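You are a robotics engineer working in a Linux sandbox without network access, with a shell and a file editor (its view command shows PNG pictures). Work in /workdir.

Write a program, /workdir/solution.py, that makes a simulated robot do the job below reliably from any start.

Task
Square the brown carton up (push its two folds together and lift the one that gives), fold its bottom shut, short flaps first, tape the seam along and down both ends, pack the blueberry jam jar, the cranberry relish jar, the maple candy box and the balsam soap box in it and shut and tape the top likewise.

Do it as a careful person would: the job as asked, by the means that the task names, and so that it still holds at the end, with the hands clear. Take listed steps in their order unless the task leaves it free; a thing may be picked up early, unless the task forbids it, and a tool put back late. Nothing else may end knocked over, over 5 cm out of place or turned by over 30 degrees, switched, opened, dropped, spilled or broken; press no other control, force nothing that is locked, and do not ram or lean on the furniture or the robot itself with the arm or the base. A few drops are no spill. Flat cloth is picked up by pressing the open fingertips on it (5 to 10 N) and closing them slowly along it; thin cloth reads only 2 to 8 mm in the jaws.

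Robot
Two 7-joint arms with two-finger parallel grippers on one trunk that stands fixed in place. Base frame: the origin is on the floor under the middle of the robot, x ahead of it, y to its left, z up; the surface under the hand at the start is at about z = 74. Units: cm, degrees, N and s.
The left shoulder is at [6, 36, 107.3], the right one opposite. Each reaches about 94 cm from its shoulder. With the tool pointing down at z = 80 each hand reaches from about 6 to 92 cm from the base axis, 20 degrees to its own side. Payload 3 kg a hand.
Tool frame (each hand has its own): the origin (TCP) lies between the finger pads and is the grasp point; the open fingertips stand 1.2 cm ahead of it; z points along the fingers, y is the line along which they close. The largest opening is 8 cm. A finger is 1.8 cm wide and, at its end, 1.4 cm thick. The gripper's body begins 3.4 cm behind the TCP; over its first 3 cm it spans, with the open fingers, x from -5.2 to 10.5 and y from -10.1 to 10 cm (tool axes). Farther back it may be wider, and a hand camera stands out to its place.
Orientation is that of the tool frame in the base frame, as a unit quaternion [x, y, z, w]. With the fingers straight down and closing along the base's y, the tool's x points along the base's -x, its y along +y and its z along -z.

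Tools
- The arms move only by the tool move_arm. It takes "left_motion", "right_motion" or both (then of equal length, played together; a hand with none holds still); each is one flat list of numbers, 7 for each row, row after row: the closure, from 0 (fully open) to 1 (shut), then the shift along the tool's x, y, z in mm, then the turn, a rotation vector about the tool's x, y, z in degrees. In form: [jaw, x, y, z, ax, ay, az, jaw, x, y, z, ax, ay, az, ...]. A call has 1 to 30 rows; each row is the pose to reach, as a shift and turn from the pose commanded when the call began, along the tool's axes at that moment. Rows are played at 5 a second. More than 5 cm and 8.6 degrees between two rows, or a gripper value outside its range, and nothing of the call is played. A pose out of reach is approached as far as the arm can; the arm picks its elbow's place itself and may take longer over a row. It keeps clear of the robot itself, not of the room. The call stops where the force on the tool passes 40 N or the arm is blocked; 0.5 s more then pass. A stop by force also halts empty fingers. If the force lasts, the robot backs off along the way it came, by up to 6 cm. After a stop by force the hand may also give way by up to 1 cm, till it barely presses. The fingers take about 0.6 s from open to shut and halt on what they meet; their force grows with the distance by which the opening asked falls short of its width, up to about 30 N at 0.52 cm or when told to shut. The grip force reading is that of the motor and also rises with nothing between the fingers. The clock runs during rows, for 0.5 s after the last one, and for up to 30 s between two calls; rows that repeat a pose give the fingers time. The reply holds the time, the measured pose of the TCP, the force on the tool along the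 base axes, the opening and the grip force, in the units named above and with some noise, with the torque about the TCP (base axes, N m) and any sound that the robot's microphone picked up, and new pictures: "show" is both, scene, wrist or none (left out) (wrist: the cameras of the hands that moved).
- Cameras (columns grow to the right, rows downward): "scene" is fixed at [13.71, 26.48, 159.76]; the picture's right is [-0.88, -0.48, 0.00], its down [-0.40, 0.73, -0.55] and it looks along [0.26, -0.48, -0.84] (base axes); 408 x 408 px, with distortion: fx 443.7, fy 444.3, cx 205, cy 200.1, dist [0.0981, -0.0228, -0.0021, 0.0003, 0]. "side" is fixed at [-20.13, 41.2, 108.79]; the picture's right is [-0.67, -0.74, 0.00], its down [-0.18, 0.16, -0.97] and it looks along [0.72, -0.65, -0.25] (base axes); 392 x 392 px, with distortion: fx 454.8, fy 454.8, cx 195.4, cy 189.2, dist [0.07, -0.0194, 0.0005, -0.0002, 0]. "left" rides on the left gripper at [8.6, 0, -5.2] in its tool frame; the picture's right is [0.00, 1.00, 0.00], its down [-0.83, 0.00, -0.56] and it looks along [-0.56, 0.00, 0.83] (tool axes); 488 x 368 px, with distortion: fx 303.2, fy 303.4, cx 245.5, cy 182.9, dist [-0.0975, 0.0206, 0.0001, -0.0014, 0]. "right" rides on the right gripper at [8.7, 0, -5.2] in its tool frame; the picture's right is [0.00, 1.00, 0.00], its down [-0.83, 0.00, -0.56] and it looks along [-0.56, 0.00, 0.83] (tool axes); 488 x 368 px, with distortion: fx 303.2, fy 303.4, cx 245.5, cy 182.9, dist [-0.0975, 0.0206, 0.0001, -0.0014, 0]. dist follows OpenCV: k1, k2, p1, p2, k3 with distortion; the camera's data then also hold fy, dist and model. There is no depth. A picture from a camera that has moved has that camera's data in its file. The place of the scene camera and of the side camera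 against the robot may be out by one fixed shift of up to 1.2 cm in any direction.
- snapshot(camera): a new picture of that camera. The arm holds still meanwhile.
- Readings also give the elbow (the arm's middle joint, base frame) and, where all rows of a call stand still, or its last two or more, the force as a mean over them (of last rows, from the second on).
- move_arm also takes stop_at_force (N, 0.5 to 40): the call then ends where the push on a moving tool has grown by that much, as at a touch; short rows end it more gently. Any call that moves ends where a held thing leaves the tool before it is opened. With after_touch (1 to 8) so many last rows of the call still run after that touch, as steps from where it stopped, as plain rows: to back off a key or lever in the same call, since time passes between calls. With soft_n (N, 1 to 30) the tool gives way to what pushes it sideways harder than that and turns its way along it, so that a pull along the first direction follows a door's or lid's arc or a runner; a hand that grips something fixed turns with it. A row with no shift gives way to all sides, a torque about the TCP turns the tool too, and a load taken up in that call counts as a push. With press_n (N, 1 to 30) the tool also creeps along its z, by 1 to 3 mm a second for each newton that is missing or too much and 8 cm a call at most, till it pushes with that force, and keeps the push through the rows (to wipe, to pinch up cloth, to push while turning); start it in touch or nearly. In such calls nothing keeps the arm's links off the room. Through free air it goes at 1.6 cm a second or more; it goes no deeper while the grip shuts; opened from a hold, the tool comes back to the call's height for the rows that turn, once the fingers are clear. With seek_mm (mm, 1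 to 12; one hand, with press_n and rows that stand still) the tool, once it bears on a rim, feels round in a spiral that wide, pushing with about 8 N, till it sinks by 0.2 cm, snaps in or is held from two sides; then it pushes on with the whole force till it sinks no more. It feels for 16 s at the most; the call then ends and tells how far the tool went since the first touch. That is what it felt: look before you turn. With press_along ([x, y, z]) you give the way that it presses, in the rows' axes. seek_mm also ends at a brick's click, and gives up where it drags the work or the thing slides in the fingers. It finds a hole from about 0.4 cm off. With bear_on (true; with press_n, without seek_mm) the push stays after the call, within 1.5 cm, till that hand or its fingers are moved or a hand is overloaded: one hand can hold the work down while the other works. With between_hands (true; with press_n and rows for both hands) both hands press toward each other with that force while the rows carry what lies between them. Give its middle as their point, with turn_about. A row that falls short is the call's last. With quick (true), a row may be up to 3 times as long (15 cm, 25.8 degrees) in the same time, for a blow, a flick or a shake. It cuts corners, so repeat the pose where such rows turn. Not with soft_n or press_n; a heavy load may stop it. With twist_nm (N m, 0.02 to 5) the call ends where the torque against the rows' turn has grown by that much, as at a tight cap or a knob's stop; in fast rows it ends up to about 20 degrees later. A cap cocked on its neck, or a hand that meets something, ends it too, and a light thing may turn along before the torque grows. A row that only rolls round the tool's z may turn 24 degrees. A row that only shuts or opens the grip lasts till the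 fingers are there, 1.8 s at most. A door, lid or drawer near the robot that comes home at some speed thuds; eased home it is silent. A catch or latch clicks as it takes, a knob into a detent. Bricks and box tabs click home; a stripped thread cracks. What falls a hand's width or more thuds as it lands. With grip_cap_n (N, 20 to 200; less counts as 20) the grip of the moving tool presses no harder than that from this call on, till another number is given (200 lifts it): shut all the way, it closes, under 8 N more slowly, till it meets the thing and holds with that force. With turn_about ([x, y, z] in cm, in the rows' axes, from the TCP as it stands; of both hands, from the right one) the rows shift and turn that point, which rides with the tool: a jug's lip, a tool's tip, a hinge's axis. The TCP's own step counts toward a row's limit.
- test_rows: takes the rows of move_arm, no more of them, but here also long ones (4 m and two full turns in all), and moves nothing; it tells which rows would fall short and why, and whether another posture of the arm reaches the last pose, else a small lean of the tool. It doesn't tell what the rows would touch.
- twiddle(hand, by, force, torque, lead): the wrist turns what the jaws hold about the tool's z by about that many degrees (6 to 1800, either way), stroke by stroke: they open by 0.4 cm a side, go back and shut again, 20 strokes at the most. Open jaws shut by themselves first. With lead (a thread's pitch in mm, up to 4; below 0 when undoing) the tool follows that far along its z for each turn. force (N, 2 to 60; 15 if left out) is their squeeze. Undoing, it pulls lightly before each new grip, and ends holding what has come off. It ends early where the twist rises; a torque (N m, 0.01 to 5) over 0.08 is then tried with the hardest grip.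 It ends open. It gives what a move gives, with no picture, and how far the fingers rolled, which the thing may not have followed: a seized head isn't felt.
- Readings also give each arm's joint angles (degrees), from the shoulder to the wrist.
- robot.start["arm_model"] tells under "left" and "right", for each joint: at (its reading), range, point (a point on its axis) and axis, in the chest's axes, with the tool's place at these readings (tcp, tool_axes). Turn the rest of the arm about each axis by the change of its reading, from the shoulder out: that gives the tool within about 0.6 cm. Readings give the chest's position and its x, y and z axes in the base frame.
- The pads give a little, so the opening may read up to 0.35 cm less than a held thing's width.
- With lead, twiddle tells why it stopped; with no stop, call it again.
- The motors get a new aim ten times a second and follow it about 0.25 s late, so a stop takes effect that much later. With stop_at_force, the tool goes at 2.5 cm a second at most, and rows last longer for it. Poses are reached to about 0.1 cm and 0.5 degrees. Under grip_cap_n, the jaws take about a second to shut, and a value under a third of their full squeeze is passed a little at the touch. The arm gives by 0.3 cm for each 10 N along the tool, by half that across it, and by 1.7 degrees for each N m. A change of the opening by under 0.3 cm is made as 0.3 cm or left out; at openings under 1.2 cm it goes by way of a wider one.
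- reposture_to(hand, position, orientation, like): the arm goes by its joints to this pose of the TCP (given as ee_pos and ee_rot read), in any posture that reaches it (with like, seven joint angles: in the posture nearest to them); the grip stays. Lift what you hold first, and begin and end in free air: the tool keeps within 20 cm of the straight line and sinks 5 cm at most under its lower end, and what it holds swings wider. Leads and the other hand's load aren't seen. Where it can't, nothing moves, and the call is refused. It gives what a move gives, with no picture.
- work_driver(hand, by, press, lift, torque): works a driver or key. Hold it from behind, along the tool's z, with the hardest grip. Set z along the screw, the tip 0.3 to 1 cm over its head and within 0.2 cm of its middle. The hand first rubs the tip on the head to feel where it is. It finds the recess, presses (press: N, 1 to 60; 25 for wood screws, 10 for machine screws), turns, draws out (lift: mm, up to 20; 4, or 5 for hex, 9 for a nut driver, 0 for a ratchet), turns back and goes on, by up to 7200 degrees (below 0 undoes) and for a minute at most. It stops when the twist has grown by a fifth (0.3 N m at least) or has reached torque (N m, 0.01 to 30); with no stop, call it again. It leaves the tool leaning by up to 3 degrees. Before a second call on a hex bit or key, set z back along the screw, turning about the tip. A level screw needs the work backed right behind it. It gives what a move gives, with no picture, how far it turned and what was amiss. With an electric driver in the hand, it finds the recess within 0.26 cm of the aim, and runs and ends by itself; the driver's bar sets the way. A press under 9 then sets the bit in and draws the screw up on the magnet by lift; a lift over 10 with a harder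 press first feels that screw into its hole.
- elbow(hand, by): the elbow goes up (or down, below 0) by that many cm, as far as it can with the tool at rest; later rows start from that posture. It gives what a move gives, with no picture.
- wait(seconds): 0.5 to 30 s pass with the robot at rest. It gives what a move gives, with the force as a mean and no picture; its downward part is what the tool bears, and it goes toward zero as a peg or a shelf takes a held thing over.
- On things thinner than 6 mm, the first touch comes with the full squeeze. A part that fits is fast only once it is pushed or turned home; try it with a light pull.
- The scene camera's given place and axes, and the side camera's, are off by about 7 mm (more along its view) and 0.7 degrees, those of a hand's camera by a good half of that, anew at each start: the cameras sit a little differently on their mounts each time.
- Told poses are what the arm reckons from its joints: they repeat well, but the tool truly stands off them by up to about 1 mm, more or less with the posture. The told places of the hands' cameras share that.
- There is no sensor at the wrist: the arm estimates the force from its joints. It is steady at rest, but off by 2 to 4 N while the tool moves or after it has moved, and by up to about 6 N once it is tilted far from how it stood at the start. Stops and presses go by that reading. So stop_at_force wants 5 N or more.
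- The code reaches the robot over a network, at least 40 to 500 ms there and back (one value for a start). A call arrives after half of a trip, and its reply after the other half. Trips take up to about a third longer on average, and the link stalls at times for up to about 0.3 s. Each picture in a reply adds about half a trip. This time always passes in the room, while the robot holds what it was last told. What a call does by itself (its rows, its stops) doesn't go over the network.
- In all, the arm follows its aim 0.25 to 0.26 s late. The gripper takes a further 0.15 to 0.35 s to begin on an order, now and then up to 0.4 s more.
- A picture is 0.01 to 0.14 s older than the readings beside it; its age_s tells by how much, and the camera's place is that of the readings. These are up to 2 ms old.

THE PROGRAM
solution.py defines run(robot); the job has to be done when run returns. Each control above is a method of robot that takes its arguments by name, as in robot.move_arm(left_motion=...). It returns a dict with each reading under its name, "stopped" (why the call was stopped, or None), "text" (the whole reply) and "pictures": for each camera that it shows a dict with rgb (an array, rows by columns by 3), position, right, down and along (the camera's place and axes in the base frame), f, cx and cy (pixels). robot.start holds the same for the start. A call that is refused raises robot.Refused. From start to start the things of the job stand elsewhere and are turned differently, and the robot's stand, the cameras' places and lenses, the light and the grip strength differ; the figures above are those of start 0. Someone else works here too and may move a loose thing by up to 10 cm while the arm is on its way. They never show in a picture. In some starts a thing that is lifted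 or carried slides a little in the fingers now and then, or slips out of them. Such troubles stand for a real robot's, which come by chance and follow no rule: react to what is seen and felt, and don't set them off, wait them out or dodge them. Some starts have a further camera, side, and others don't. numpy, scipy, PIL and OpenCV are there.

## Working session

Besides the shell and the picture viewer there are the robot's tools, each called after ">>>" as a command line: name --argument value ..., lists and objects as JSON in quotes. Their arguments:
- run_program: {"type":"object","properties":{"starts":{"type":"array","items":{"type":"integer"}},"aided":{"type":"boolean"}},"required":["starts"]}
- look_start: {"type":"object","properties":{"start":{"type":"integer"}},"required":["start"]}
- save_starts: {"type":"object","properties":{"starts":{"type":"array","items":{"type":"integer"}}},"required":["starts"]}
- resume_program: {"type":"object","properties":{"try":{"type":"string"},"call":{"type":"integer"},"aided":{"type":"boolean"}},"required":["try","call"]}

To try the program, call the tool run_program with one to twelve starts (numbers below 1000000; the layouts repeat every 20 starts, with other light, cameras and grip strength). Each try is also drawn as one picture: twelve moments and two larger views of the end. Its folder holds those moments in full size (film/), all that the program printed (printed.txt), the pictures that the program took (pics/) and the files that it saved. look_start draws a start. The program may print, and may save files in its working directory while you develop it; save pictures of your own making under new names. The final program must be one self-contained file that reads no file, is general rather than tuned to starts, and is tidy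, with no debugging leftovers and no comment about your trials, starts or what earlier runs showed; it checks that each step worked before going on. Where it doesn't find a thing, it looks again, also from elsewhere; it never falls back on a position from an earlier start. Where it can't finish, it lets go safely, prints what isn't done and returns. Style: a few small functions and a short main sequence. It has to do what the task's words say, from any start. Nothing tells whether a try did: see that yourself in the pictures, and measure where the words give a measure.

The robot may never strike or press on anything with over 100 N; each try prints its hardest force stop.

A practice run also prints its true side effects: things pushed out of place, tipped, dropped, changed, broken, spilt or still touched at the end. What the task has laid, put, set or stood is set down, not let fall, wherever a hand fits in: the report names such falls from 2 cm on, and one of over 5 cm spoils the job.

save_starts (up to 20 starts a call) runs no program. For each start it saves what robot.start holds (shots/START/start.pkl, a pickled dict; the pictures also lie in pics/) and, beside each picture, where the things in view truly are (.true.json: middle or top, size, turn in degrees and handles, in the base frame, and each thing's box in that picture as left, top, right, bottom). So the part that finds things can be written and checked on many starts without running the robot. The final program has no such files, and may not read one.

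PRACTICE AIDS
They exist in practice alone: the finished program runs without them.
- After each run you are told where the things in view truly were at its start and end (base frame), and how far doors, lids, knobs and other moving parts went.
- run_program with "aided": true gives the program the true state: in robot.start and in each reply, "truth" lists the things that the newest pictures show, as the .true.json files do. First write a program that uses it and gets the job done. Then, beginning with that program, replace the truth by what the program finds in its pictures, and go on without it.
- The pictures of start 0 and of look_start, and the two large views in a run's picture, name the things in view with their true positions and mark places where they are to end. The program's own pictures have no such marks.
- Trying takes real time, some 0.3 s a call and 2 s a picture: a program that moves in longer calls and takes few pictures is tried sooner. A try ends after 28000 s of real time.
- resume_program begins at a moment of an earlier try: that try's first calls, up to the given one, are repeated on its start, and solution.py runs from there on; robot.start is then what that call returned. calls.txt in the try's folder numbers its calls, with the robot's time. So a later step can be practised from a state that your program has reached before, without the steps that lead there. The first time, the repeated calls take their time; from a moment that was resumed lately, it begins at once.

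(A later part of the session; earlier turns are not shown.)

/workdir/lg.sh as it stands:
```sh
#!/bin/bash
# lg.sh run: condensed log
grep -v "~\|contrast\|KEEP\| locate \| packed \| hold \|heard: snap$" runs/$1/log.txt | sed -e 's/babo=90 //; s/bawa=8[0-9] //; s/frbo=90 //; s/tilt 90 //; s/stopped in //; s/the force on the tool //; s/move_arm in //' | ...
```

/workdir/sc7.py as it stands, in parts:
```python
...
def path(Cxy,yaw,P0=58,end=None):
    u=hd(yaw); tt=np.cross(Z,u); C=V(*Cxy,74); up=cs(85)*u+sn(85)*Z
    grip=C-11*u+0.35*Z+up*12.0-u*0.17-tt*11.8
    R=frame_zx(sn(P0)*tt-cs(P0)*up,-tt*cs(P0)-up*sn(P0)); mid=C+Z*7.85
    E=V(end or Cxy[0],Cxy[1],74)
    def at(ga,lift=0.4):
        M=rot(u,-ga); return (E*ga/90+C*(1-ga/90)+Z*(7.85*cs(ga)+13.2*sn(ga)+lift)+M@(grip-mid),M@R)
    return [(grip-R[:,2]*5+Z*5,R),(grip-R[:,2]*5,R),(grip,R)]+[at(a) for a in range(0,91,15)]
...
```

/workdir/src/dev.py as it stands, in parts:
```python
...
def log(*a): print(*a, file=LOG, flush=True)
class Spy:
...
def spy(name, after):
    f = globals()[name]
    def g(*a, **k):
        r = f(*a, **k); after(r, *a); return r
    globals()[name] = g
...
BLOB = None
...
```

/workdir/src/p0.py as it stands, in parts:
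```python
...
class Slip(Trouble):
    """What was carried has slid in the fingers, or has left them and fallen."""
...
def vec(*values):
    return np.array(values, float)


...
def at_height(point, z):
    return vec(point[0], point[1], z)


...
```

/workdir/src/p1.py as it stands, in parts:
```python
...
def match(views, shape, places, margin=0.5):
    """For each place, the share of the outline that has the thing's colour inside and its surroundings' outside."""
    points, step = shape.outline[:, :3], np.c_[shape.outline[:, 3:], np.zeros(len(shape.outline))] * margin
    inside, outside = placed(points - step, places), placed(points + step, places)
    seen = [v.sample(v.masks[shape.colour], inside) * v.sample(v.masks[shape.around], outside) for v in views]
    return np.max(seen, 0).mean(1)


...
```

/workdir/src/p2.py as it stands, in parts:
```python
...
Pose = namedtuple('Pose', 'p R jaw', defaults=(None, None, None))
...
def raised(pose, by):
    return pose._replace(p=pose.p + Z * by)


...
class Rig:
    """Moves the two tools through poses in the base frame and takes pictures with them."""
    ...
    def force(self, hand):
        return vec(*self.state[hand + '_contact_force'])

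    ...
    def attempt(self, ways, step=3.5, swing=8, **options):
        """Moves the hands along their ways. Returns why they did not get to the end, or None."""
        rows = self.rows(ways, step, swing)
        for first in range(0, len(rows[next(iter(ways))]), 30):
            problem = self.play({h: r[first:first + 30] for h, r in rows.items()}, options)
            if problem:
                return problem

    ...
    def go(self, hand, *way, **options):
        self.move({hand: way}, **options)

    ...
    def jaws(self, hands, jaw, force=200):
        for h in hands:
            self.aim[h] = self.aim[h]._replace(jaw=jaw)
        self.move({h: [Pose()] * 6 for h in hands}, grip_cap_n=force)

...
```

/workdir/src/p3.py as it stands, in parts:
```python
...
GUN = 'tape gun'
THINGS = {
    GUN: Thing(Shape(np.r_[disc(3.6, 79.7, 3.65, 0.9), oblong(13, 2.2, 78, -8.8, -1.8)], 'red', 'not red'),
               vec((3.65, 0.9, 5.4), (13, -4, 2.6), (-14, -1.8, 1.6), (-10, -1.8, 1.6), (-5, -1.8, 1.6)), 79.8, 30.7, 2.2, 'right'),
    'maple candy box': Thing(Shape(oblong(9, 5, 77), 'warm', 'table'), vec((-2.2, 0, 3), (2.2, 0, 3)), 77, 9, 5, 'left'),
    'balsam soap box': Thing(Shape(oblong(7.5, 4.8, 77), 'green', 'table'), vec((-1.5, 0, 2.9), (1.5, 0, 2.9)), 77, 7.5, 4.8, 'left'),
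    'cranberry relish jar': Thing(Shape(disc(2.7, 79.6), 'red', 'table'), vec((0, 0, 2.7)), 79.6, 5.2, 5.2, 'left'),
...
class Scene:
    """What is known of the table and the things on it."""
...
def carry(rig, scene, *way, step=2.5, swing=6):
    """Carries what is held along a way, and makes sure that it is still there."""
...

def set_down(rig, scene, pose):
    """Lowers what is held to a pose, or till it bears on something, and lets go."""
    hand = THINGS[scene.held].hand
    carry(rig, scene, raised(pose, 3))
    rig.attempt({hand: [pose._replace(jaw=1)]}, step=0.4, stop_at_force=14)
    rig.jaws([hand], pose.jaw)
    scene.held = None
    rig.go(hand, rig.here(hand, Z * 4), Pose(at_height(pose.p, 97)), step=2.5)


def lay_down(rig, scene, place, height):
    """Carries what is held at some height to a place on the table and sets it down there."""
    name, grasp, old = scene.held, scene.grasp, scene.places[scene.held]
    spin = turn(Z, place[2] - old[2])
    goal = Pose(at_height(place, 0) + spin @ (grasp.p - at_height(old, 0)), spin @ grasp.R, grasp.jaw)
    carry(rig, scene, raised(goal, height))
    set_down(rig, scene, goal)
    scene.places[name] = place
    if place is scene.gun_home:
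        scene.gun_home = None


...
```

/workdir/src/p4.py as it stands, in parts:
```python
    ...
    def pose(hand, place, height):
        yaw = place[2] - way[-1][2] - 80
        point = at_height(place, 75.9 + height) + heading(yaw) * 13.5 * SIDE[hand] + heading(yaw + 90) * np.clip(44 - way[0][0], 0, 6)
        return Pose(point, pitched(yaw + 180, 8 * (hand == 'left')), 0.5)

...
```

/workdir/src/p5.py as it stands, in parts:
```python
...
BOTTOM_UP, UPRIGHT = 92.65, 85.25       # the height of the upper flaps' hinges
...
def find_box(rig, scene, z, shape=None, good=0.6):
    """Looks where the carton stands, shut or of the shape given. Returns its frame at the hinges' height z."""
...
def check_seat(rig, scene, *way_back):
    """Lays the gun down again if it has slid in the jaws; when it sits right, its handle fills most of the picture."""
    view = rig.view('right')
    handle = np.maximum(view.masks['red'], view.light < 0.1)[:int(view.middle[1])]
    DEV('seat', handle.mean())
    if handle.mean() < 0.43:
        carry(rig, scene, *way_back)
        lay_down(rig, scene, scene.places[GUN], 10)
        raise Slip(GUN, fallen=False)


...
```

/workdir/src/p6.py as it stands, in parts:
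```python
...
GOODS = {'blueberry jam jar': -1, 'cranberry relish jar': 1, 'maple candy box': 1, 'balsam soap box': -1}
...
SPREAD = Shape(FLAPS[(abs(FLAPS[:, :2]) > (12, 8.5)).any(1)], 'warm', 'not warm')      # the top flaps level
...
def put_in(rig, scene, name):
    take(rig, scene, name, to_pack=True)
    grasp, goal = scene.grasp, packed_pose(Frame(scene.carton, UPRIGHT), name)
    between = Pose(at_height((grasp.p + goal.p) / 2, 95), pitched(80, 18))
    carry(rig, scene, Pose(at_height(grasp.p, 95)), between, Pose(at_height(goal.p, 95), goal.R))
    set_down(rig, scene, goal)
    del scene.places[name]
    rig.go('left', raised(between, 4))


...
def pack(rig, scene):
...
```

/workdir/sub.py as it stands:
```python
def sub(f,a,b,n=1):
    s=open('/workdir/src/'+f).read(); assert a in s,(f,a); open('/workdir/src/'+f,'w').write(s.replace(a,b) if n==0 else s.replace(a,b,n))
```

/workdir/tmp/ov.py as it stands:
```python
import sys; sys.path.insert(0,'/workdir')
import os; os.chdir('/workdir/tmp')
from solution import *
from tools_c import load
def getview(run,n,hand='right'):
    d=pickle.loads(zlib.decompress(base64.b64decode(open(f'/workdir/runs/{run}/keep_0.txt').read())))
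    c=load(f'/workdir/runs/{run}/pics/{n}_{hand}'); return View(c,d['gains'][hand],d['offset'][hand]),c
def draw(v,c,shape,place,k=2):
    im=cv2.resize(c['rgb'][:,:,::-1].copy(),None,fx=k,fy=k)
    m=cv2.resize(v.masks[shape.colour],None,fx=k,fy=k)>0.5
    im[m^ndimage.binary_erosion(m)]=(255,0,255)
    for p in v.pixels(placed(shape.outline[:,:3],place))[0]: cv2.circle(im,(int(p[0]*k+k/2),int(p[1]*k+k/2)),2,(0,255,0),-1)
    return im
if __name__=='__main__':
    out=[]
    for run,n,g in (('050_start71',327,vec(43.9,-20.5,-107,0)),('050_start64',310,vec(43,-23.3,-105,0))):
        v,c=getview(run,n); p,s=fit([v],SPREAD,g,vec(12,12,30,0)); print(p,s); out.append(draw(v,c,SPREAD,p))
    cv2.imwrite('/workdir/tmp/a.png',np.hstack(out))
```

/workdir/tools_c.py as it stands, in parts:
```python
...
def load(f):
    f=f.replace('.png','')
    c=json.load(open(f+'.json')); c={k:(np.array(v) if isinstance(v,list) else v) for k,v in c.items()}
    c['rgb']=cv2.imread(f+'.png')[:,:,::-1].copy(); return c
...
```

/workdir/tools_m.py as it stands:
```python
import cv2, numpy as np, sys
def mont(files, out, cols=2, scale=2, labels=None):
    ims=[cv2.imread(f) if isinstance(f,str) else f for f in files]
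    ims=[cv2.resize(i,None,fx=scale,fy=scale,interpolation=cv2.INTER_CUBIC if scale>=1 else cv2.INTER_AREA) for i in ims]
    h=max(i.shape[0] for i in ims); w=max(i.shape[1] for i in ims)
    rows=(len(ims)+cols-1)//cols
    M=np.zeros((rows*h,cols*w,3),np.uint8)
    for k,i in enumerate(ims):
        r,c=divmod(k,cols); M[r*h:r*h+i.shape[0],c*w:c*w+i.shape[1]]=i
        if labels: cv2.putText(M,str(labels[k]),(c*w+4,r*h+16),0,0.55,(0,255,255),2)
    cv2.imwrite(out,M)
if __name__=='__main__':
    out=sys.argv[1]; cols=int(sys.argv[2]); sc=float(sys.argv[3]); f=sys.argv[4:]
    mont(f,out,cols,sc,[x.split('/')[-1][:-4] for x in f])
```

```bash
cd /workdir; cp -r src src_071; awk '/KEEP 6/,/KEEP 7/' runs/071_start127/log.txt | grep -v locate | cut -c1-200; echo; ./lg.sh 071_start142 170 | grep -v "dwell\|short\|sheet"
```

```text
#212 KEEP 6 t=480
#221 took blueberry jam jar [59.06  7.85 73.03] ([59.0, 8.0, 78.8], -66.0, 0) o 4.97
    ~222 t=503.7 blueberry rel [-0.99 -0.    2.76] z 95 tilt 1 o 4.97 g 18.7 F [-0.6  0.  -2.1] T [-0.04  0.09  0.19]
#228 packed blueberry jam jar ([38.8, -22.1, 77.2], 40.0, 0)
    looks 0.122195795
#241 took cranberry relish jar [51.65 16.49 18.68] ([51.6, 16.4, 78.9], -77.0, 0) o 4.97
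    ~242 t=547.0 cranberry rel [-1.11 -0.01  2.87] z 95 tilt 0 o 4.97 g 19.6 F [ 0.3  1.  -4.2] T [-0.02  0.12  0.08]
#249 packed cranberry relish jar ([44.9, -24.8, 77.2], -156.0, 0)
    looks 0.15809488
#262 took maple candy box [  31.76    8.63 -211.87] ([38.5, 4.0, 77.5], 143.0, 0) o 4.92
    ~263 t=592.2 maple can rel [-4.59 -0.31 -1.37] z 95 tilt 28 o 4.92 g 18.3 F [ 0.   0.2 -2.6] T [0.22 0.19 0.1 ]
    ~265 t=595.2 maple can rel [-4.37 -0.18 -1.75] z 84 tilt 35 o 4.92 g 19.0 F [-4.2  0.7  1.9] T [-0.14 -0.53 -0.14]
  !266 move_arm in ['put_in', 'set_down'] stopped in row 4 (left hand): the force on the tool changed by as much as was asked
    ~267 t=598.9 maple can rel [-5.55  2.09  3.4 ] z 84 tilt 53 o 5.72 g 0.0 F [-1.   0.2 -2.6] T [ 0.11  0.   -0.06]
#270 packed maple candy box ([45.5, -30.9, 79.2], 167.0, 53)
    looks 0.1729932
#283 took balsam soap box [ 41.12  15.97 -65.49] ([41.1, 16.2, 77.5], -64.0, 0) o 4.8
    ~284 t=633.8 balsam so rel [ 1.8  -0.06  3.05] z 95 tilt 29 o 4.8 g 20.0 F [ 0.  -1.  -1.9] T [-0.1   0.08  0.34]
    ~287 t=639.8 balsam so rel [ 1.07 -0.39  4.84] z 81 tilt 0 o 5.75 g 0.1 F [-1.8 -1.8  1.6] T [-0.18 -0.08  0.17]
#290 packed balsam soap box ([44.1, -17.6, 76.2], -20.0, 0)
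    looks 0.22195844
#294 KEEP 7 t=650

edge 22.5 work [  42.3  -25.  -111.     0. ] {'left': array([-0.05,  0.  ,  0.  ]), 'right': array([-0.01, -0.06,  0.  ])}
#26 took tape gun [ 43.71 -54.43  22.23] ([43.7, -54.6, 78.9], 22.0, 0) o 2.21
#41 took cranberry relish jar [53.71 10.15 16.14] ([53.7, 10.2, 78.8], -114.0, 0) o 5.02
#54 took maple candy box [ 37.02   1.59 -63.1 ] ([37.0, 1.6, 77.1], -63.0, 1) o 4.88
#67 took blueberry jam jar [52.67  0.95 82.14] ([52.6, 1.0, 78.8], -85.0, 0) o 5.02
#146 long True [-1.5 -0.8 19.4]
#156 took tape gun [ 43.99 -59.22  22.25] ([43.9, -59.3, 78.9], 22.0, 0) o 2.21
    seat 0.79824924
  !159 ['roll', 'carry'] heard: thud / row 20 (left hand): passed its limit at 40 N (the readings are from after the stop)
  !171 ['right_gun', 'draw_clear'] row 30 (right hand): changed by as much as was asked
#209 long True [-1.7 -0.7 18.9]
#219 took tape gun [ 44.82 -58.95  22.49] ([44.7, -59.2, 76.9], 22.0, 0) o 2.18
    seat 0.35023552
  !224 ['lay_down', 'set_down'] row 5 (right hand): changed by as much as was asked
#238 long True [-2.6 -0.3 16.7]
#248 took tape gun [ 44.75 -59.16  22.65] ([44.8, -59.2, 78.9], 23.0, 0) o 2.21
    seat 0.80480343
    seat 0.7956006
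      lim 259 left j7=117 hold_down
      lim 260 left j7=117 hold_down
#327 took blueberry jam jar [59.9   4.02 17.02] ([59.8, 4.2, 78.7], -85.0, 0) o 4.98
  !330 ['put_in', 'set_down'] row 8 (left hand): changed by as much as was asked
    looks 0.119267486
#354 took cranberry relish jar [ 48.52  12.17 100.54] ([48.5, 12.2, 78.8], -103.0, 0) o 4.98
    looks 0.21833634
#375 took maple candy box [ 47.1   23.97 -63.35] ([47.1, 24.0, 77.5], -64.0, 0) o 4.88
    looks 0.117960036
#396 took balsam soap box [ 38.54  13.89 209.21] ([38.6, 13.9, 77.5], 29.0, 0) o 4.79
    looks 0.24963155
#412 raised bato=-86 frto=-84 lebo=90 leto=9 ribo=90 rito=10 ([42.3, -23.8, 74.8], -110.0)
      lim 427 left j7=115 fold_long
      lim 431 left j7=119 fold_long
      lim 433 left j7=120 hold_down
      lim 434 left j7=119 hold_down
#434 long True [-1.   1.6 17.2]
#444 took tape gun [ 44.21 -55.89  22.33] ([44.2, -56.1, 78.9], 22.0, 0) o 2.21
    seat 0.80553746
  !447 ['roll', 'carry'] row 6 (right hand): the held thing left the tool
      lim 465 left j7=116 fold_long
      lim 467 left j7=117 hold_down
      lim 468 left j7=117 hold_down
#468 long True [-0.7 -0.9 17.1]
#478 took tape gun [ 44.25 -57.81  37.35] ([44.2, -57.9, 78.9], 37.0, 0) o 2.21
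    seat 0.81280744
    seat 0.8068183
      lim 488 left j7=119 lay_tape
      lim 489 left j7=119 hold_down
      lim 490 left j7=119 hold_down
```

```bash
cd /workdir; sed -n 250,268p runs/071_start127/calls.txt | tr '\n' ';'; echo; python3 - <<'EOF'
import json,glob
for f in sorted(glob.glob('/workdir/runs/071_start127/pics/*_left.json'))[-12:]:
    d=json.load(open(f)); print(f[-13:], [round(x,1) for x in d['position']])
EOF
```

```text
250 561.8 s move_arm;251 564.1 s reposture_to;252 566.3 s move_arm;253 566.4 s snapshot;254 567.5 s move_arm;255 569.2 s reposture_to;256 574.1 s move_arm;257 574.2 s snapshot;258 578.1 s move_arm;259 578.1 s snapshot;260 581.6 s move_arm;261 584.4 s move_arm;262 585.6 s move_arm;263 592.2 s move_arm;264 593.5 s move_arm;265 595.2 s move_arm;266 596.6 s move_arm;267 598.9 s move_arm;268 600.6 s move_arm;
045_left.json [42.7, 13.0, 105.0]
047_left.json [39.2, 20.8, 89.2]
062_left.json [52.4, 7.4, 105.0]
064_left.json [56.8, 12.7, 94.5]
255_left.json [59.0, 7.9, 104.9]
258_left.json [63.0, 13.1, 94.5]
276_left.json [51.6, 15.9, 105.0]
278_left.json [55.3, 22.0, 94.5]
298_left.json [31.8, 8.4, 105.0]
300_left.json [31.4, 8.8, 93.2]
320_left.json [41.0, 15.9, 105.0]
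322_left.json [40.8, 16.9, 93.2]
```

```bash
cd /workdir; cat > tmp/q.py <<'EOF'
from ov import *
out=[]
for n,name,pl in (('298','maple candy box',(31.76,8.63,-211.87)),('300','maple candy box',(31.76,8.63,-211.87)),('322','balsam soap box',(41.12,15.97,-65.49)),('258','blueberry jam jar',(59.06,7.85,0)),('278','cranberry relish jar',(51.65,16.49,0))):
    v,c=getview('071_start127',n,'left'); pl=vec(*pl,0); print(n,match([v],THINGS[name].shape,pl)); out.append(draw(v,c,THINGS[name].shape,pl,1))
cv2.imwrite('a.png',np.hstack(out[:3]))
EOF
cd tmp; python3 q.py
```

```text
298 [0.99]
300 [1.]
322 [1.]
258 [1.]
278 [0.83]
```

View /workdir/tmp/a.png

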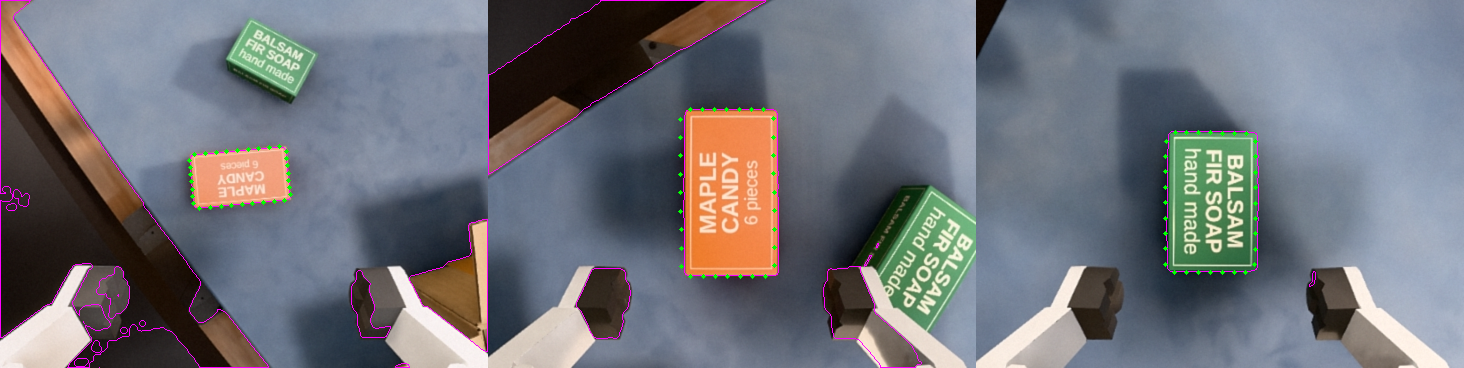

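```bash
cd /workdir; cat > tmp/ed.py <<'EOF'
import sys; sys.path.insert(0,'/workdir')
from sub import sub
sub('p3.py', '''def set_down(rig, scene, pose):
    """Lowers what is held to a pose, or till it bears on something, and lets go."""
    hand = THINGS[scene.held].hand
    carry(rig, scene, raised(pose, 3))
    rig.attempt({hand: [pose._replace(jaw=1)]}, step=0.4, stop_at_force=14)
    rig.jaws([hand], pose.jaw)
''', '''def lower(rig, scene, pose):
    """Lowers what is held to a pose, or till it bears on something. Returns how far over the pose it ends."""
    hand = THINGS[scene.held].hand
    rig.attempt({hand: [pose._replace(jaw=1)]}, step=0.4, stop_at_force=14)
    return rig.aim[hand].p[2] - pose.p[2]


def release(rig, scene, pose):
    hand = THINGS[scene.held].hand
    rig.jaws([hand], pose.jaw)
''')
sub('p3.py', '''    carry(rig, scene, raised(goal, height))
    set_down(rig, scene, goal)
    scene.places[name] = place
    if place is scene.gun_home:
        scene.gun_home = None
''', '''    carry(rig, scene, raised(goal, height), raised(goal, 3))
    lower(rig, scene, goal)
    release(rig, scene, goal)
    scene.places[name] = place
    if place is scene.gun_home:
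        scene.gun_home = None


def take_back(rig, scene, *way_back):
    """Lays what sits badly in the jaws where it was taken from, so that it can be gripped anew."""
    name = scene.held
    carry(rig, scene, *way_back)
    lay_down(rig, scene, scene.places[name], 10)
    raise Slip(name, fallen=False)
''')
sub('p5.py', '''        carry(rig, scene, *way_back)
        lay_down(rig, scene, scene.places[GUN], 10)
        raise Slip(GUN, fallen=False)
''', '''        take_back(rig, scene, *way_back)
''')
sub('p6.py', '''    carry(rig, scene, Pose(at_height(grasp.p, 95)), between, Pose(at_height(goal.p, 95), goal.R))
    set_down(rig, scene, goal)
''', '''    way = [Pose(at_height(grasp.p, 95), grasp.R), between, Pose(at_height(goal.p, 95), goal.R)]
    carry(rig, scene, *way, Pose(at_height(goal.p, 91.5)))
    if lower(rig, scene, goal) > 1.5:
        take_back(rig, scene, *way[::-1])
    release(rig, scene, goal)
''')
EOF
python3 tmp/ed.py; cat > src/t9.py <<'EOF'

def run(robot):
    rig, scene = Rig(Spy(robot)), Scene(); RIG.append(rig); SC.append(scene)
    d = pickle.loads(zlib.decompress(base64.b64decode(BLOB))); CALLS[0] = 255
    rig.gains = d['gains']; rig.offset = d['offset']; scene.__dict__.update(d['scene'])
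    for n in list(GOODS)[:2]: del scene.places[n], GOODS[n]
    find_box(rig, scene, UPRIGHT, SPREAD, good=0.3)
    pack(rig, scene)
spy('lower', lambda r, rig, *a: log(f'#{CALLS[0]} lower', round(r, 2), rig.force('left')))
EOF
./mkt.sh t9.py runs/071_start127/keep_6.txt; grep -h "set_down" runs/07*/log.txt | cut -c1-120
```

```text
  !134 move_arm in ['lay_down', 'set_down'] the right forearm leant on something, up to 43 N / hardest press of base, tr
  !135 move_arm in ['set_down', 'jaws'] the right forearm leant on something, up to 39 N / hardest press of base, trunk 
  !136 move_arm in ['lay_down', 'set_down'] the right forearm leant on something, up to 6 N / hardest press of base, tru
  !193 move_arm in ['set_down', 'carry'] hardest press of base, trunk or arm so far: 41 N
  !194 move_arm in ['put_in', 'set_down'] hardest press of base, trunk or arm so far: 41 N
  !195 move_arm in ['set_down', 'jaws'] hardest press of base, trunk or arm so far: 41 N
  !196 move_arm in ['put_in', 'set_down'] hardest press of base, trunk or arm so far: 41 N
  !214 move_arm in ['set_down', 'carry'] hardest press of base, trunk or arm so far: 41 N
  !215 move_arm in ['put_in', 'set_down'] hardest press of base, trunk or arm so far: 41 N
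  !216 move_arm in ['set_down', 'jaws'] hardest press of base, trunk or arm so far: 41 N
  !217 move_arm in ['put_in', 'set_down'] hardest press of base, trunk or arm so far: 41 N
  !235 move_arm in ['set_down', 'carry'] hardest press of base, trunk or arm so far: 41 N
  !236 move_arm in ['put_in', 'set_down'] hardest press of base, trunk or arm so far: 41 N
  !237 move_arm in ['set_down', 'jaws'] hardest press of base, trunk or arm so far: 41 N
  !238 move_arm in ['put_in', 'set_down'] hardest press of base, trunk or arm so far: 41 N
  !256 move_arm in ['set_down', 'carry'] hardest press of base, trunk or arm so far: 41 N
  !257 move_arm in ['put_in', 'set_down'] hardest press of base, trunk or arm so far: 41 N
  !258 move_arm in ['set_down', 'jaws'] hardest press of base, trunk or arm so far: 41 N
  !259 move_arm in ['put_in', 'set_down'] hardest press of base, trunk or arm so far: 41 N
  !322 move_arm in ['set_down', 'carry'] hardest press of base, trunk or arm so far: 41 N
  !323 move_arm in ['lay_down', 'set_down'] hardest press of base, trunk or arm so far: 41 N
  !324 move_arm in ['set_down', 'jaws'] hardest press of base, trunk or arm so far: 41 N
  !325 move_arm in ['lay_down', 'set_down'] hardest press of base, trunk or arm so far: 41 N
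  !351 move_arm in ['set_down', 'carry'] hardest press of base, trunk or arm so far: 41 N
  !352 move_arm in ['lay_down', 'set_down'] hardest press of base, trunk or arm so far: 41 N
  !353 move_arm in ['set_down', 'jaws'] hardest press of base, trunk or arm so far: 41 N
  !354 move_arm in ['lay_down', 'set_down'] hardest press of base, trunk or arm so far: 41 N
  !266 move_arm in ['put_in', 'set_down'] stopped in row 4 (left hand): the force on the tool changed by as much as was 
      lim 373 right j4=170 set_down
  !224 move_arm in ['lay_down', 'set_down'] stopped in row 5 (right hand): the force on the tool changed by as much as w
  !330 move_arm in ['put_in', 'set_down'] stopped in row 8 (left hand): the force on the tool changed by as much as was 
```

>>> resume_program --try "071_start127" --call 255 --aided true

```text
start 127: the program ran to its end; ended at 709 s after 60 calls; force stops 0; side effects: none; picture: runs/072_start127/film.png
truly, at the start (base frame, cm): brown carton middle [42.2, -9.6, 74.2], turned -81.0 degrees; blueberry jam jar middle [52.5, 7.7, 76.8], turned -65.0 degrees; brown carton inside top [37.3, -10.4, 81.8], turned -81.0 degrees; cranberry relish jar middle [51.5, 16.5, 76.8], turned -77.0 degrees; maple candy box middle [31.8, 8.7, 75.5], turned 148.0 degrees; balsam soap box middle [42.6, 13.1, 75.5], turned -65.0 degrees; brown carton back top flap middle [53.8, -23.0, 75.1], turned to 0.0 degrees (shut 90.0, open 0.0); brown carton back wall middle [44.5, -24.4, 75.1], turned to 178.0 degrees (shut 90.0, open 0.0); brown carton front top flap middle [51.5, -8.1, 74.2], turned to 0.0 degrees (shut 90.0, open 0.0); brown carton left top flap middle [50.6, -4.7, 74.8], turned to 0.0 degrees (shut 90.0,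 open 0.0); brown carton right wall middle [45.1, -27.9, 74.4], turned to 2.0 degrees (shut 90.0, open 0.0); carton leaflet middle [77.0, -21.6, 87.3], turned -100.0 degrees; brown carton left wall middle [41.7, -6.1, 74.8], turned to 2.0 degrees (shut 90.0, open 0.0); brown carton back bottom flap middle [35.3, -25.8, 75.1], turned to 0.0 degrees (shut 90.0, open 0.0); brown carton right bottom flap middle [36.2, -29.3, 74.4], turned to -0.0 degrees (shut 90.0, open 0.0); brown carton front bottom flap middle [33.0, -11.0, 74.2], turned to 0.0 degrees (shut 90.0, open 0.0)
truly, at the end (base frame, cm): brown carton middle [49.6, -28.1, 79.7], turned -114.0 degrees; blueberry jam jar middle [39.6, -22.8, 77.2], turned 37.0 degrees; brown carton inside top [42.5, -24.9, 74.8], turned -114.0 degrees; cranberry relish jar middle [45.6, -26.4, 77.2], turned -158.0 degrees; maple candy box middle [38.1, -29.7, 76.2], turned 164.0 degrees; balsam soap box middle [44.7, -18.0, 76.2], turned -29.0 degrees; brown carton front top flap middle [53.0, -29.6, 86.0], turned to -80.2 degrees (shut 90.0, open 0.0); brown carton back top flap middle [32.3, -19.7, 85.6], turned to -86.3 degrees (shut 90.0, open 0.0); brown carton right top flap middle [36.4, -38.3, 85.3], turned to -84.8 degrees (shut 90.0, open 0.0); brown carton left top flap middle [48.9, -11.1, 85.4], turned to -83.4 degrees (shut 90.0, open 0.0); brown carton back wall middle [35.8, -21.2, 79.7], turned to 87.7 degrees (shut 90.0, open 0.0); brown carton right wall middle [38.1, -34.9, 79.7], turned to 92.3 degrees (shut 90.0, open 0.0); brown carton left wall middle [47.2, -14.5, 79.7], turned to 92.3 degrees (shut 90.0, open 0.0); brown carton right bottom flap middle [39.8, -31.5, 74.6], turned to 89.9 degrees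 (shut 90.0, open 0.0); brown carton back bottom flap middle [39.3, -22.8, 74.2], turned to 90.3 degrees (shut 90.0, open 0.0); brown carton front bottom flap middle [46.1, -26.5, 74.2], turned to 90.2 degrees (shut 90.0, open 0.0)
truly, parts that move: brown carton back top flap turns from 90 (shut) to 0 (open) degrees: 0 at the start, -165 to 1.3 on the way, -86.3 at the end; brown carton back wall turns from 90 (shut) to 0 (open) degrees: 178 at the start, 45 to 178 on the way, 87.7 at the end; brown carton front top flap turns from 90 (shut) to 0 (open) degrees: 0 at the start, -153.2 to 1.2 on the way, -80.2 at the end; brown carton left top flap turns from 90 (shut) to 0 (open) degrees: 0 at the start, -158.3 to 0 on the way, -83.4 at the end; brown carton right wall turns from 90 (shut) to 0 (open) degrees: 2 at the start, 2 to 135 on the way, 92.3 at the end; brown carton left wall turns from 90 (shut) to 0 (open) degrees: 2 at the start, 2 to 135 on the way, 92.3 at the end; brown carton back bottom flap turns from 90 (shut) to 0 (open) degrees: 0 at the start, 0 to 90.5 on the way, 90.3 at the end; brown carton right bottom flap turns from 90 (shut) to 0 (open) degrees: -0 at the start, -0.1 to 150 on the way, 89.9 at the end
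the maple candy box slipped; it is taken up again
```

```bash
cd /workdir; grep -v "locate" runs/072_start127/log.txt | cut -c1-170; grep -l "leant" runs/0[67]*/log.txt; for f in $(grep -l "leant" runs/07*/log.txt); do grep -v "^  !.*'\] hardest press" $f | awk '/KEEP 3/,/KEEP 4/' | cut -c1-200; done
```

```text
#266 took maple candy box [ 31.8    8.67 -32.09] ([38.5, 4.1, 77.5], 144.0, 0) o 4.92
    ~267 t=594.6 maple can rel [-4.39 -0.26 -1.18] z 95 tilt 27 o 4.92 g 19.4 F [-0.7 -0.5 -1.7] T [-0.05  0.2  -0.08]
  !269 move_arm in ['put_in', 'lower'] stopped in row 19 (left hand): the force on the tool changed by as much as was asked
    ~269 t=600.7 maple can rel [-4.2  -0.14 -1.63] z 85 tilt 34 o 4.92 g 19.5 F [-1.1 -0.6 -0.1] T [-0.04 -0.2  -0.08]
#269 lower 4.61 [-1.1 -0.6 -0.1]
#272 lower 0.0 [0.7 0.3 1.8]
    ~273 t=614.1 maple can rel [-4.48 -0.19 -1.3 ] z 77 tilt 0 o 6.72 g 0.0 F [ 0.7 -0.7 -1.3] T [0.09 0.31 0.  ]
#285 took maple candy box [ 38.67   4.13 144.48] ([38.7, 4.2, 77.5], 144.0, 1) o 4.9
    ~286 t=644.6 maple can rel [2.35 0.06 3.45] z 95 tilt 27 o 4.9 g 17.5 F [-0.3  0.4 -3. ] T [ 0.01 -0.06  0.  ]
#288 lower 0.0 [ 2.5 -2.8  5.3]
    ~289 t=654.9 maple can rel [1.65 0.37 5.39] z 81 tilt 0 o 5.8 g 0.2 F [ 0.4 -0.9 -0.1] T [-0.05 -0.04 -0.07]
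#292 packed maple candy box ([38.1, -29.7, 76.2], 164.0, 0)
    looks 0.10571453
#305 took balsam soap box [ 41.15  16.02 -65.45] ([41.1, 16.1, 77.5], -65.0, 0) o 4.8
    ~306 t=689.9 balsam so rel [ 1.64 -0.09  2.86] z 91 tilt 29 o 4.8 g 19.7 F [-0.1  1.1  0.1] T [ 0.11 -0.03  0.03]
#307 lower 0.0 [ 0.5 -0.4  2.7]
    ~308 t=698.1 balsam so rel [ 1.04 -0.41  4.66] z 81 tilt 0 o 5.78 g 0.1 F [-0.8  0.7  2.8] T [ 0.12 -0.08  0.04]
#311 packed balsam soap box ([44.7, -18.0, 76.2], -29.0, 0)
    looks 0.21724373
runs/061_start110/log.txt
runs/071_start111/log.txt
#81 KEEP 3 t=188
#86 dwell lebo=156 ribo=153 [-0.6 -3.2  1.1] [0.3 4.6 2.8]
#95 short True bawa=90 lebo=95 ribo=93 tilt 90 ([42.3, -25.1, 92.1], -112.0)
#103 hold [-0.8 -2.  18.3]
#103 long True [-0.8 -2.  18.3]
#105 locate [  41.91  -24.9  -108.16    0.  ] 0.59 babo=90 bawa=88 frbo=90 lebo=95 ribo=93 tilt 90 ([42.0, -25.1, 92.1], -109.0)
#113 took tape gun [ 53.2  -52.23   9.1 ] ([53.1, -52.2, 78.8], 9.0, 0) o 2.21
    seat 0.813342
    seat 0.8214925
    ~121 t=299.4 tape gun rel [-4.22  1.97  1.09] z 111 tilt 91 o 2.31 g 23.7 F [ 1.1  4.5 -4.6] T [-0.18 -0.05 -0.56]
      lim 124 left j7=117 hold_down
      lim 125 left j7=117 hold_down
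#125 hold [-0.2 -0.6 20.5]
    ~127 t=322.8 tape gun rel [-4.62  1.41  1.11] z 105 tilt 90 o 2.31 g 23.4 F [-1.5  0.8 -3.7] T [ 0.32 -0.01  0.56]
    ~128 t=326.2 tape gun rel [-4.85  0.93  0.96] z 99 tilt 91 o 2.52 g 23.6 F [-2.5 -4.7 -2.5] T [0.62 0.06 1.01]
  !129 move_arm in ['roll', 'carry'] heard: snap
    ~130 t=331.8 tape gun rel [-4.78  1.69  1.12] z 115 tilt 90 o 2.21 g 23.7 F [-1.7  0.5 -5.9] T [ 0.05 -0.04  0.28]
  !134 move_arm in ['lay_down', 'set_down'] the right forearm leant on something, up to 43 N / hardest press of base, trunk or arm so far: 41 N / stopped in row 8 (right hand): the arm was blocked (fo
  !135 move_arm in ['set_down', 'jaws'] the right forearm leant on something, up to 39 N / hardest press of base, trunk or arm so far: 41 N
    ~135 t=346.6 tape gun rel [-4.63  1.26  1.67] z 77 tilt 0 o 4.81 g 0.0 F [ 0.5 -1.9  0. ] T [-0.2   0.02 -0.04]
  !136 move_arm in ['lay_down', 'set_down'] the right forearm leant on something, up to 6 N / hardest press of base, trunk or arm so far: 41 N
#141 locate [  42.32  -25.03 -108.46    0.  ] 0.99 babo=90 bawa=88 frbo=90 lebo=95 ribo=93 tilt 90 ([42.4, -25.2, 92.1], -109.0)
    contrast [0.38 0.41 0.44 0.46 0.45 0.45 0.43 0.42 0.42 0.43 0.44]
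    contrast [0.41 0.42 0.41 0.41]
    contrast [0.27 0.28 0.28 0.26]
#147 KEEP 4 t=367
```

```bash
cd /workdir; grep "took tape\|^edge" runs/071_start111/log.txt; grep "leant" runs/061_start110/log.txt | cut -c1-160;  grep "took tape" runs/061_start110/log.txt; cat kin.py | head -80; ls tmp/cl*.py
```

```text
edge 26.5 work [  42.3  -25.  -111.     0. ] {'left': array([0.16, 0.08, 0.  ]), 'right': array([ 0.57, -0.06,  0.  ])}
#26 took tape gun [ 49.52 -44.41   9.67] ([49.4, -44.6, 78.9], 10.0, 1) o 2.21
#113 took tape gun [ 53.2  -52.23   9.1 ] ([53.1, -52.2, 78.8], 9.0, 0) o 2.21
#302 took tape gun [ 55.04 -48.37  10.34] ([54.8, -48.5, 78.8], 11.0, 0) o 2.21
#348 took tape gun [ 53.5  -46.97   9.58] ([53.5, -47.3, 78.7], 9.0, 2) o 2.21
  !336 move_arm in ['roll', 'carry'] the left wrist leant on something, up to 23 N
  !337 move_arm in ['seal', 'lay_tape'] the left wrist leant on something, up to 26 N
#26 took tape gun [ 44.49 -54.48   9.83] ([44.4, -54.5, 78.9], 10.0, 0) o 2.2
#142 took tape gun [ 44.31 -57.97  10.25] ([44.0, -58.2, 78.8], 10.0, 0) o 2.2
#329 took tape gun [ 44.46 -54.67   9.73] ([44.6, -54.9, 76.9], 9.0, 0) o 2.24
#375 took tape gun [ 45.76 -54.39   9.44] ([45.8, -54.4, 78.9], 9.0, 0) o 2.2
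import numpy as np, pickle
from scipy.spatial.transform import Rotation as Rot
exec(open('/workdir/lib0.py').read())
def skew(a): return np.array([[0,-a[2],a[1]],[a[2],0,-a[0]],[-a[1],a[0],0]])
class Arm:
    def __init__(s,start,h):
        m=start['arm_model'][h]; s.h=h
        s.at=np.array(m['at']); s.ax=np.array([unit(a) for a in m['axis']]); s.pt=np.array(m['point'])+np.array(start['chest position'])
        s.rng=np.array(m['range']); s.tcp=np.array(m['tcp'])+np.array(start['chest position']); s.T=np.array(m['tool_axes']).T
        s.K=[skew(a) for a in s.ax]; s.K2=[k@k for k in s.K]
    def fk(s,q):
        R=np.eye(3); p=np.zeros(3); A=np.zeros((7,3)); P=np.zeros((7,3)); d=np.radians(q-s.at); sn=np.sin(d); cs=1-np.cos(d)
        for i in range(7):
            A[i]=R@s.ax[i]; P[i]=R@s.pt[i]+p
            R=R@(np.eye(3)+sn[i]*s.K[i]+cs[i]*s.K2[i]); p=P[i]-R@s.pt[i]
        return R@s.tcp+p,R@s.T,A,P
    def ik(s,p,R,q,n=60,mid=0.0):
        q=np.array(q,float); c=s.rng.mean(1); w=(s.rng[:,1]-s.rng[:,0])/2
        for it in range(n):
            p0,R0,A,P=s.fk(q); M=R@R0.T
            e=np.r_[p-p0,20*Rot.from_matrix(M).as_rotvec()]
            ok=np.linalg.norm(e)<0.05
            if ok and (not mid or it>n//2): break
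            J=np.vstack([np.cross(A,p0-P).T,20*A.T]); Ji=J.T@np.linalg.inv(J@J.T+0.5*np.eye(6))
            dq=Ji@e
            if mid and it<=n//2:
                x=(q-c)/w; g=-mid*x**7*3; dq+=g-np.linalg.pinv(J)@(J@g)
            m=np.abs(dq).max(); dq*=min(1,0.3/max(m,1e-9))
            q=np.clip(q+np.degrees(dq),s.rng[:,0],s.rng[:,1])
        return q,np.linalg.norm(e)
    def margin(s,q): return np.minimum(q-s.rng[:,0],s.rng[:,1]-q).min()
    def sols(s,p,R,n=30,seed=0):
        rg=np.random.default_rng(seed); out=[]
        for i in range(n):
            q0=s.rng[:,0]+(0.1+0.8*rg.random(7))*(s.rng[:,1]-s.rng[:,0]); q0[0]*=0.5;q0[2]*=0.6
            q,e=s.ik(p,R,q0,60,0.3)
            if e<0.1 and not any(np.abs(q-o).max()<25 for o in out): out.append(q)
        return sorted(out,key=lambda q:-s.margin(q))
    def track(s,path,q,mid=0.0):
        Q=[]
        for p,R in path:
            q,e=s.ik(p,R,q,12,mid)
            if e>0.3: return Q,False
            Q.append(q)
        return Q,True
S=pickle.load(open('/workdir/shots/14/start.pkl','rb')); AR={h:Arm(S,h) for h in('left','right')}
tmp/cl.py
tmp/cl2.py
tmp/cl3.py
tmp/cl4.py
```

```bash
cd /workdir; cat > solution.py <<'EOF'
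def run(robot):
    s = robot.start
    print({k: s[k] for k in s if k.startswith(('right_j', 'right_e', 'left_e'))})
    for c in ('scene', 'side', 'left'):
        try: robot.snapshot(camera=c)
        except Exception as e: print(e)
EOF
```

```text
(no output)
```

>>> resume_program --try "071_start111" --call 134 --aided true

```text
start 111: the program ran to its end; ended at 345 s after 3 calls; force stops 0; side effects: gift gun is still touched; gift carton back bottom is still touched; picture: runs/073_start111/film.png
truly, at the start (base frame, cm): brown carton middle [48.0, -4.0, 74.2], turned -90.0 degrees; blueberry jam jar middle [52.2, 15.1, 76.8], turned 102.0 degrees; brown carton inside top [43.0, -4.0, 81.8], turned -90.0 degrees; cranberry relish jar middle [53.1, 24.0, 76.8], turned -40.0 degrees; maple candy box middle [36.0, 18.7, 75.5], turned 67.0 degrees; balsam soap box middle [43.7, 29.7, 75.5], turned -169.0 degrees; carton leaflet middle [82.0, -11.5, 87.3], turned -90.0 degrees; brown carton back top flap middle [57.4, -19.0, 75.1], turned to 0.0 degrees (shut 90.0, open 0.0); brown carton right top flap middle [57.0, -22.5, 74.4], turned to -0.0 degrees (shut 90.0, open 0.0); brown carton front top flap middle [57.4, -4.0, 74.2], turned to 0.0 degrees (shut 90.0, open 0.0); brown carton back wall middle [48.0, -19.0, 75.1], turned to 178.0 degrees (shut 90.0, open 0.0); brown carton left top flap middle [57.0, -0.5, 74.8], turned to 0.0 degrees (shut 90.0, open 0.0); brown carton right wall middle [48.0, -22.5, 74.4], turned to 2.0 degrees (shut 90.0, open 0.0); brown carton left wall middle [48.0, -0.5, 74.8], turned to 2.0 degrees (shut 90.0, open 0.0); brown carton back bottom flap middle [38.6, -19.0, 75.1], turned to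 0.0 degrees (shut 90.0, open 0.0); brown carton right bottom flap middle [39.0, -22.5, 74.4], turned to -0.0 degrees (shut 90.0, open 0.0)
truly, at the end (base frame, cm): brown carton middle [35.2, -22.8, 87.2], turned -109.0 degrees; blueberry jam jar middle [52.2, 15.1, 76.8], turned 102.0 degrees; brown carton inside top [42.4, -25.3, 92.1], turned -109.0 degrees; cranberry relish jar middle [53.1, 24.0, 76.8], turned -40.0 degrees; maple candy box middle [36.0, 18.7, 75.5], turned 67.0 degrees; balsam soap box middle [43.7, 29.7, 75.5], turned -169.0 degrees; red tape gun middle [54.9, -48.0, 77.3], turned 10.0 degrees; brown carton left bottom flap middle [45.1, -18.0, 92.0], turned to 94.9 degrees (shut 90.0, open 0.0); brown carton front bottom flap middle [38.8, -24.0, 92.7], turned to 90.4 degrees (shut 90.0, open 0.0); brown carton right top flap middle [38.9, -35.5, 78.1], turned to -0.0 degrees (shut 90.0, open 0.0); brown carton back bottom flap middle [46.3, -25.9, 92.7], turned to 90.4 degrees (shut 90.0, open 0.0); brown carton left wall middle [46.2, -14.4, 87.2], turned to 92.4 degrees (shut 90.0, open 0.0); brown carton right wall middle [38.9, -35.6, 87.1], turned to 92.4 degrees (shut 90.0, open 0.0); brown carton right bottom flap middle [40.0, -31.9, 92.1], turned to 93.2 degrees (shut 90.0, open 0.0); brown carton back top flap middle [49.7, -27.1, 77.8], turned to 2.8 degrees (shut 90.0, open 0.0); brown carton back wall middle [49.9, -27.1, 87.2], turned to 87.6 degrees (shut 90.0, open 0.0)
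truly, parts that move: brown carton back top flap turns from 90 (shut) to 0 (open) degrees: 0 at the start, -0.5 to 2.8 on the way, 2.8 at the end; brown carton right top flap turns from 90 (shut) to 0 (open) degrees: -0 at the start, -0 to -0 on the way, -0 at the end; brown carton front top flap turns from 90 (shut) to 0 (open) degrees: 0 at the start, 0 to 2.1 on the way, 1.2 at the end; brown carton back wall turns from 90 (shut) to 0 (open) degrees: 178 at the start, 45 to 178 on the way, 87.6 at the end; brown carton left top flap turns from 90 (shut) to 0 (open) degrees: 0 at the start, 0 to 0 on the way, -0 at the end; brown carton right wall turns from 90 (shut) to 0 (open) degrees: 2 at the start, 2 to 135 on the way, 92.4 at the end; brown carton left wall turns from 90 (shut) to 0 (open) degrees: 2 at the start, 2 to 135 on the way, 92.4 at the end; brown carton back bottom flap turns from 90 (shut) to 0 (open) degrees: 0 at the start, 0 to 90.5 on the way, 90.4 at the end
{'left_ee_pos': [39.23, -13.4, 106.42], 'left_ee_rot': [0.237, 0.874, -0.112, 0.408], 'left_elbow': [10.22, 29.7, 139.09], 'right_ee_pos': [50.36, -50.57, 77.23], 'right_ee_rot': [-0.084, 0.987, 0.009, 0.137], 'right_joint angles': [-40.9, 26.8, 23.5, 147.8, 22.2, -7.0, -53.0], 'right_elbow': [23.99, -47.31, 132.08]}
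```

```bash
cd /workdir; ls runs/073_start111/pics runs/073_start111/film; python3 tools_m.py tmp/a.png 3 1.3 $(ls runs/073_start111/pics/*.png | tail -3)
```

```text
runs/073_start111/film:
00_0s.png
01_16s.png
02_39s.png
03_59s.png
04_76s.png
05_103s.png
06_126s.png
07_164s.png
08_193s.png
09_254s.png
10_323s.png
11_345s.png

runs/073_start111/pics:
171_scene.json
171_scene.png
172_side.json
172_side.png
173_left.json
173_left.png
```

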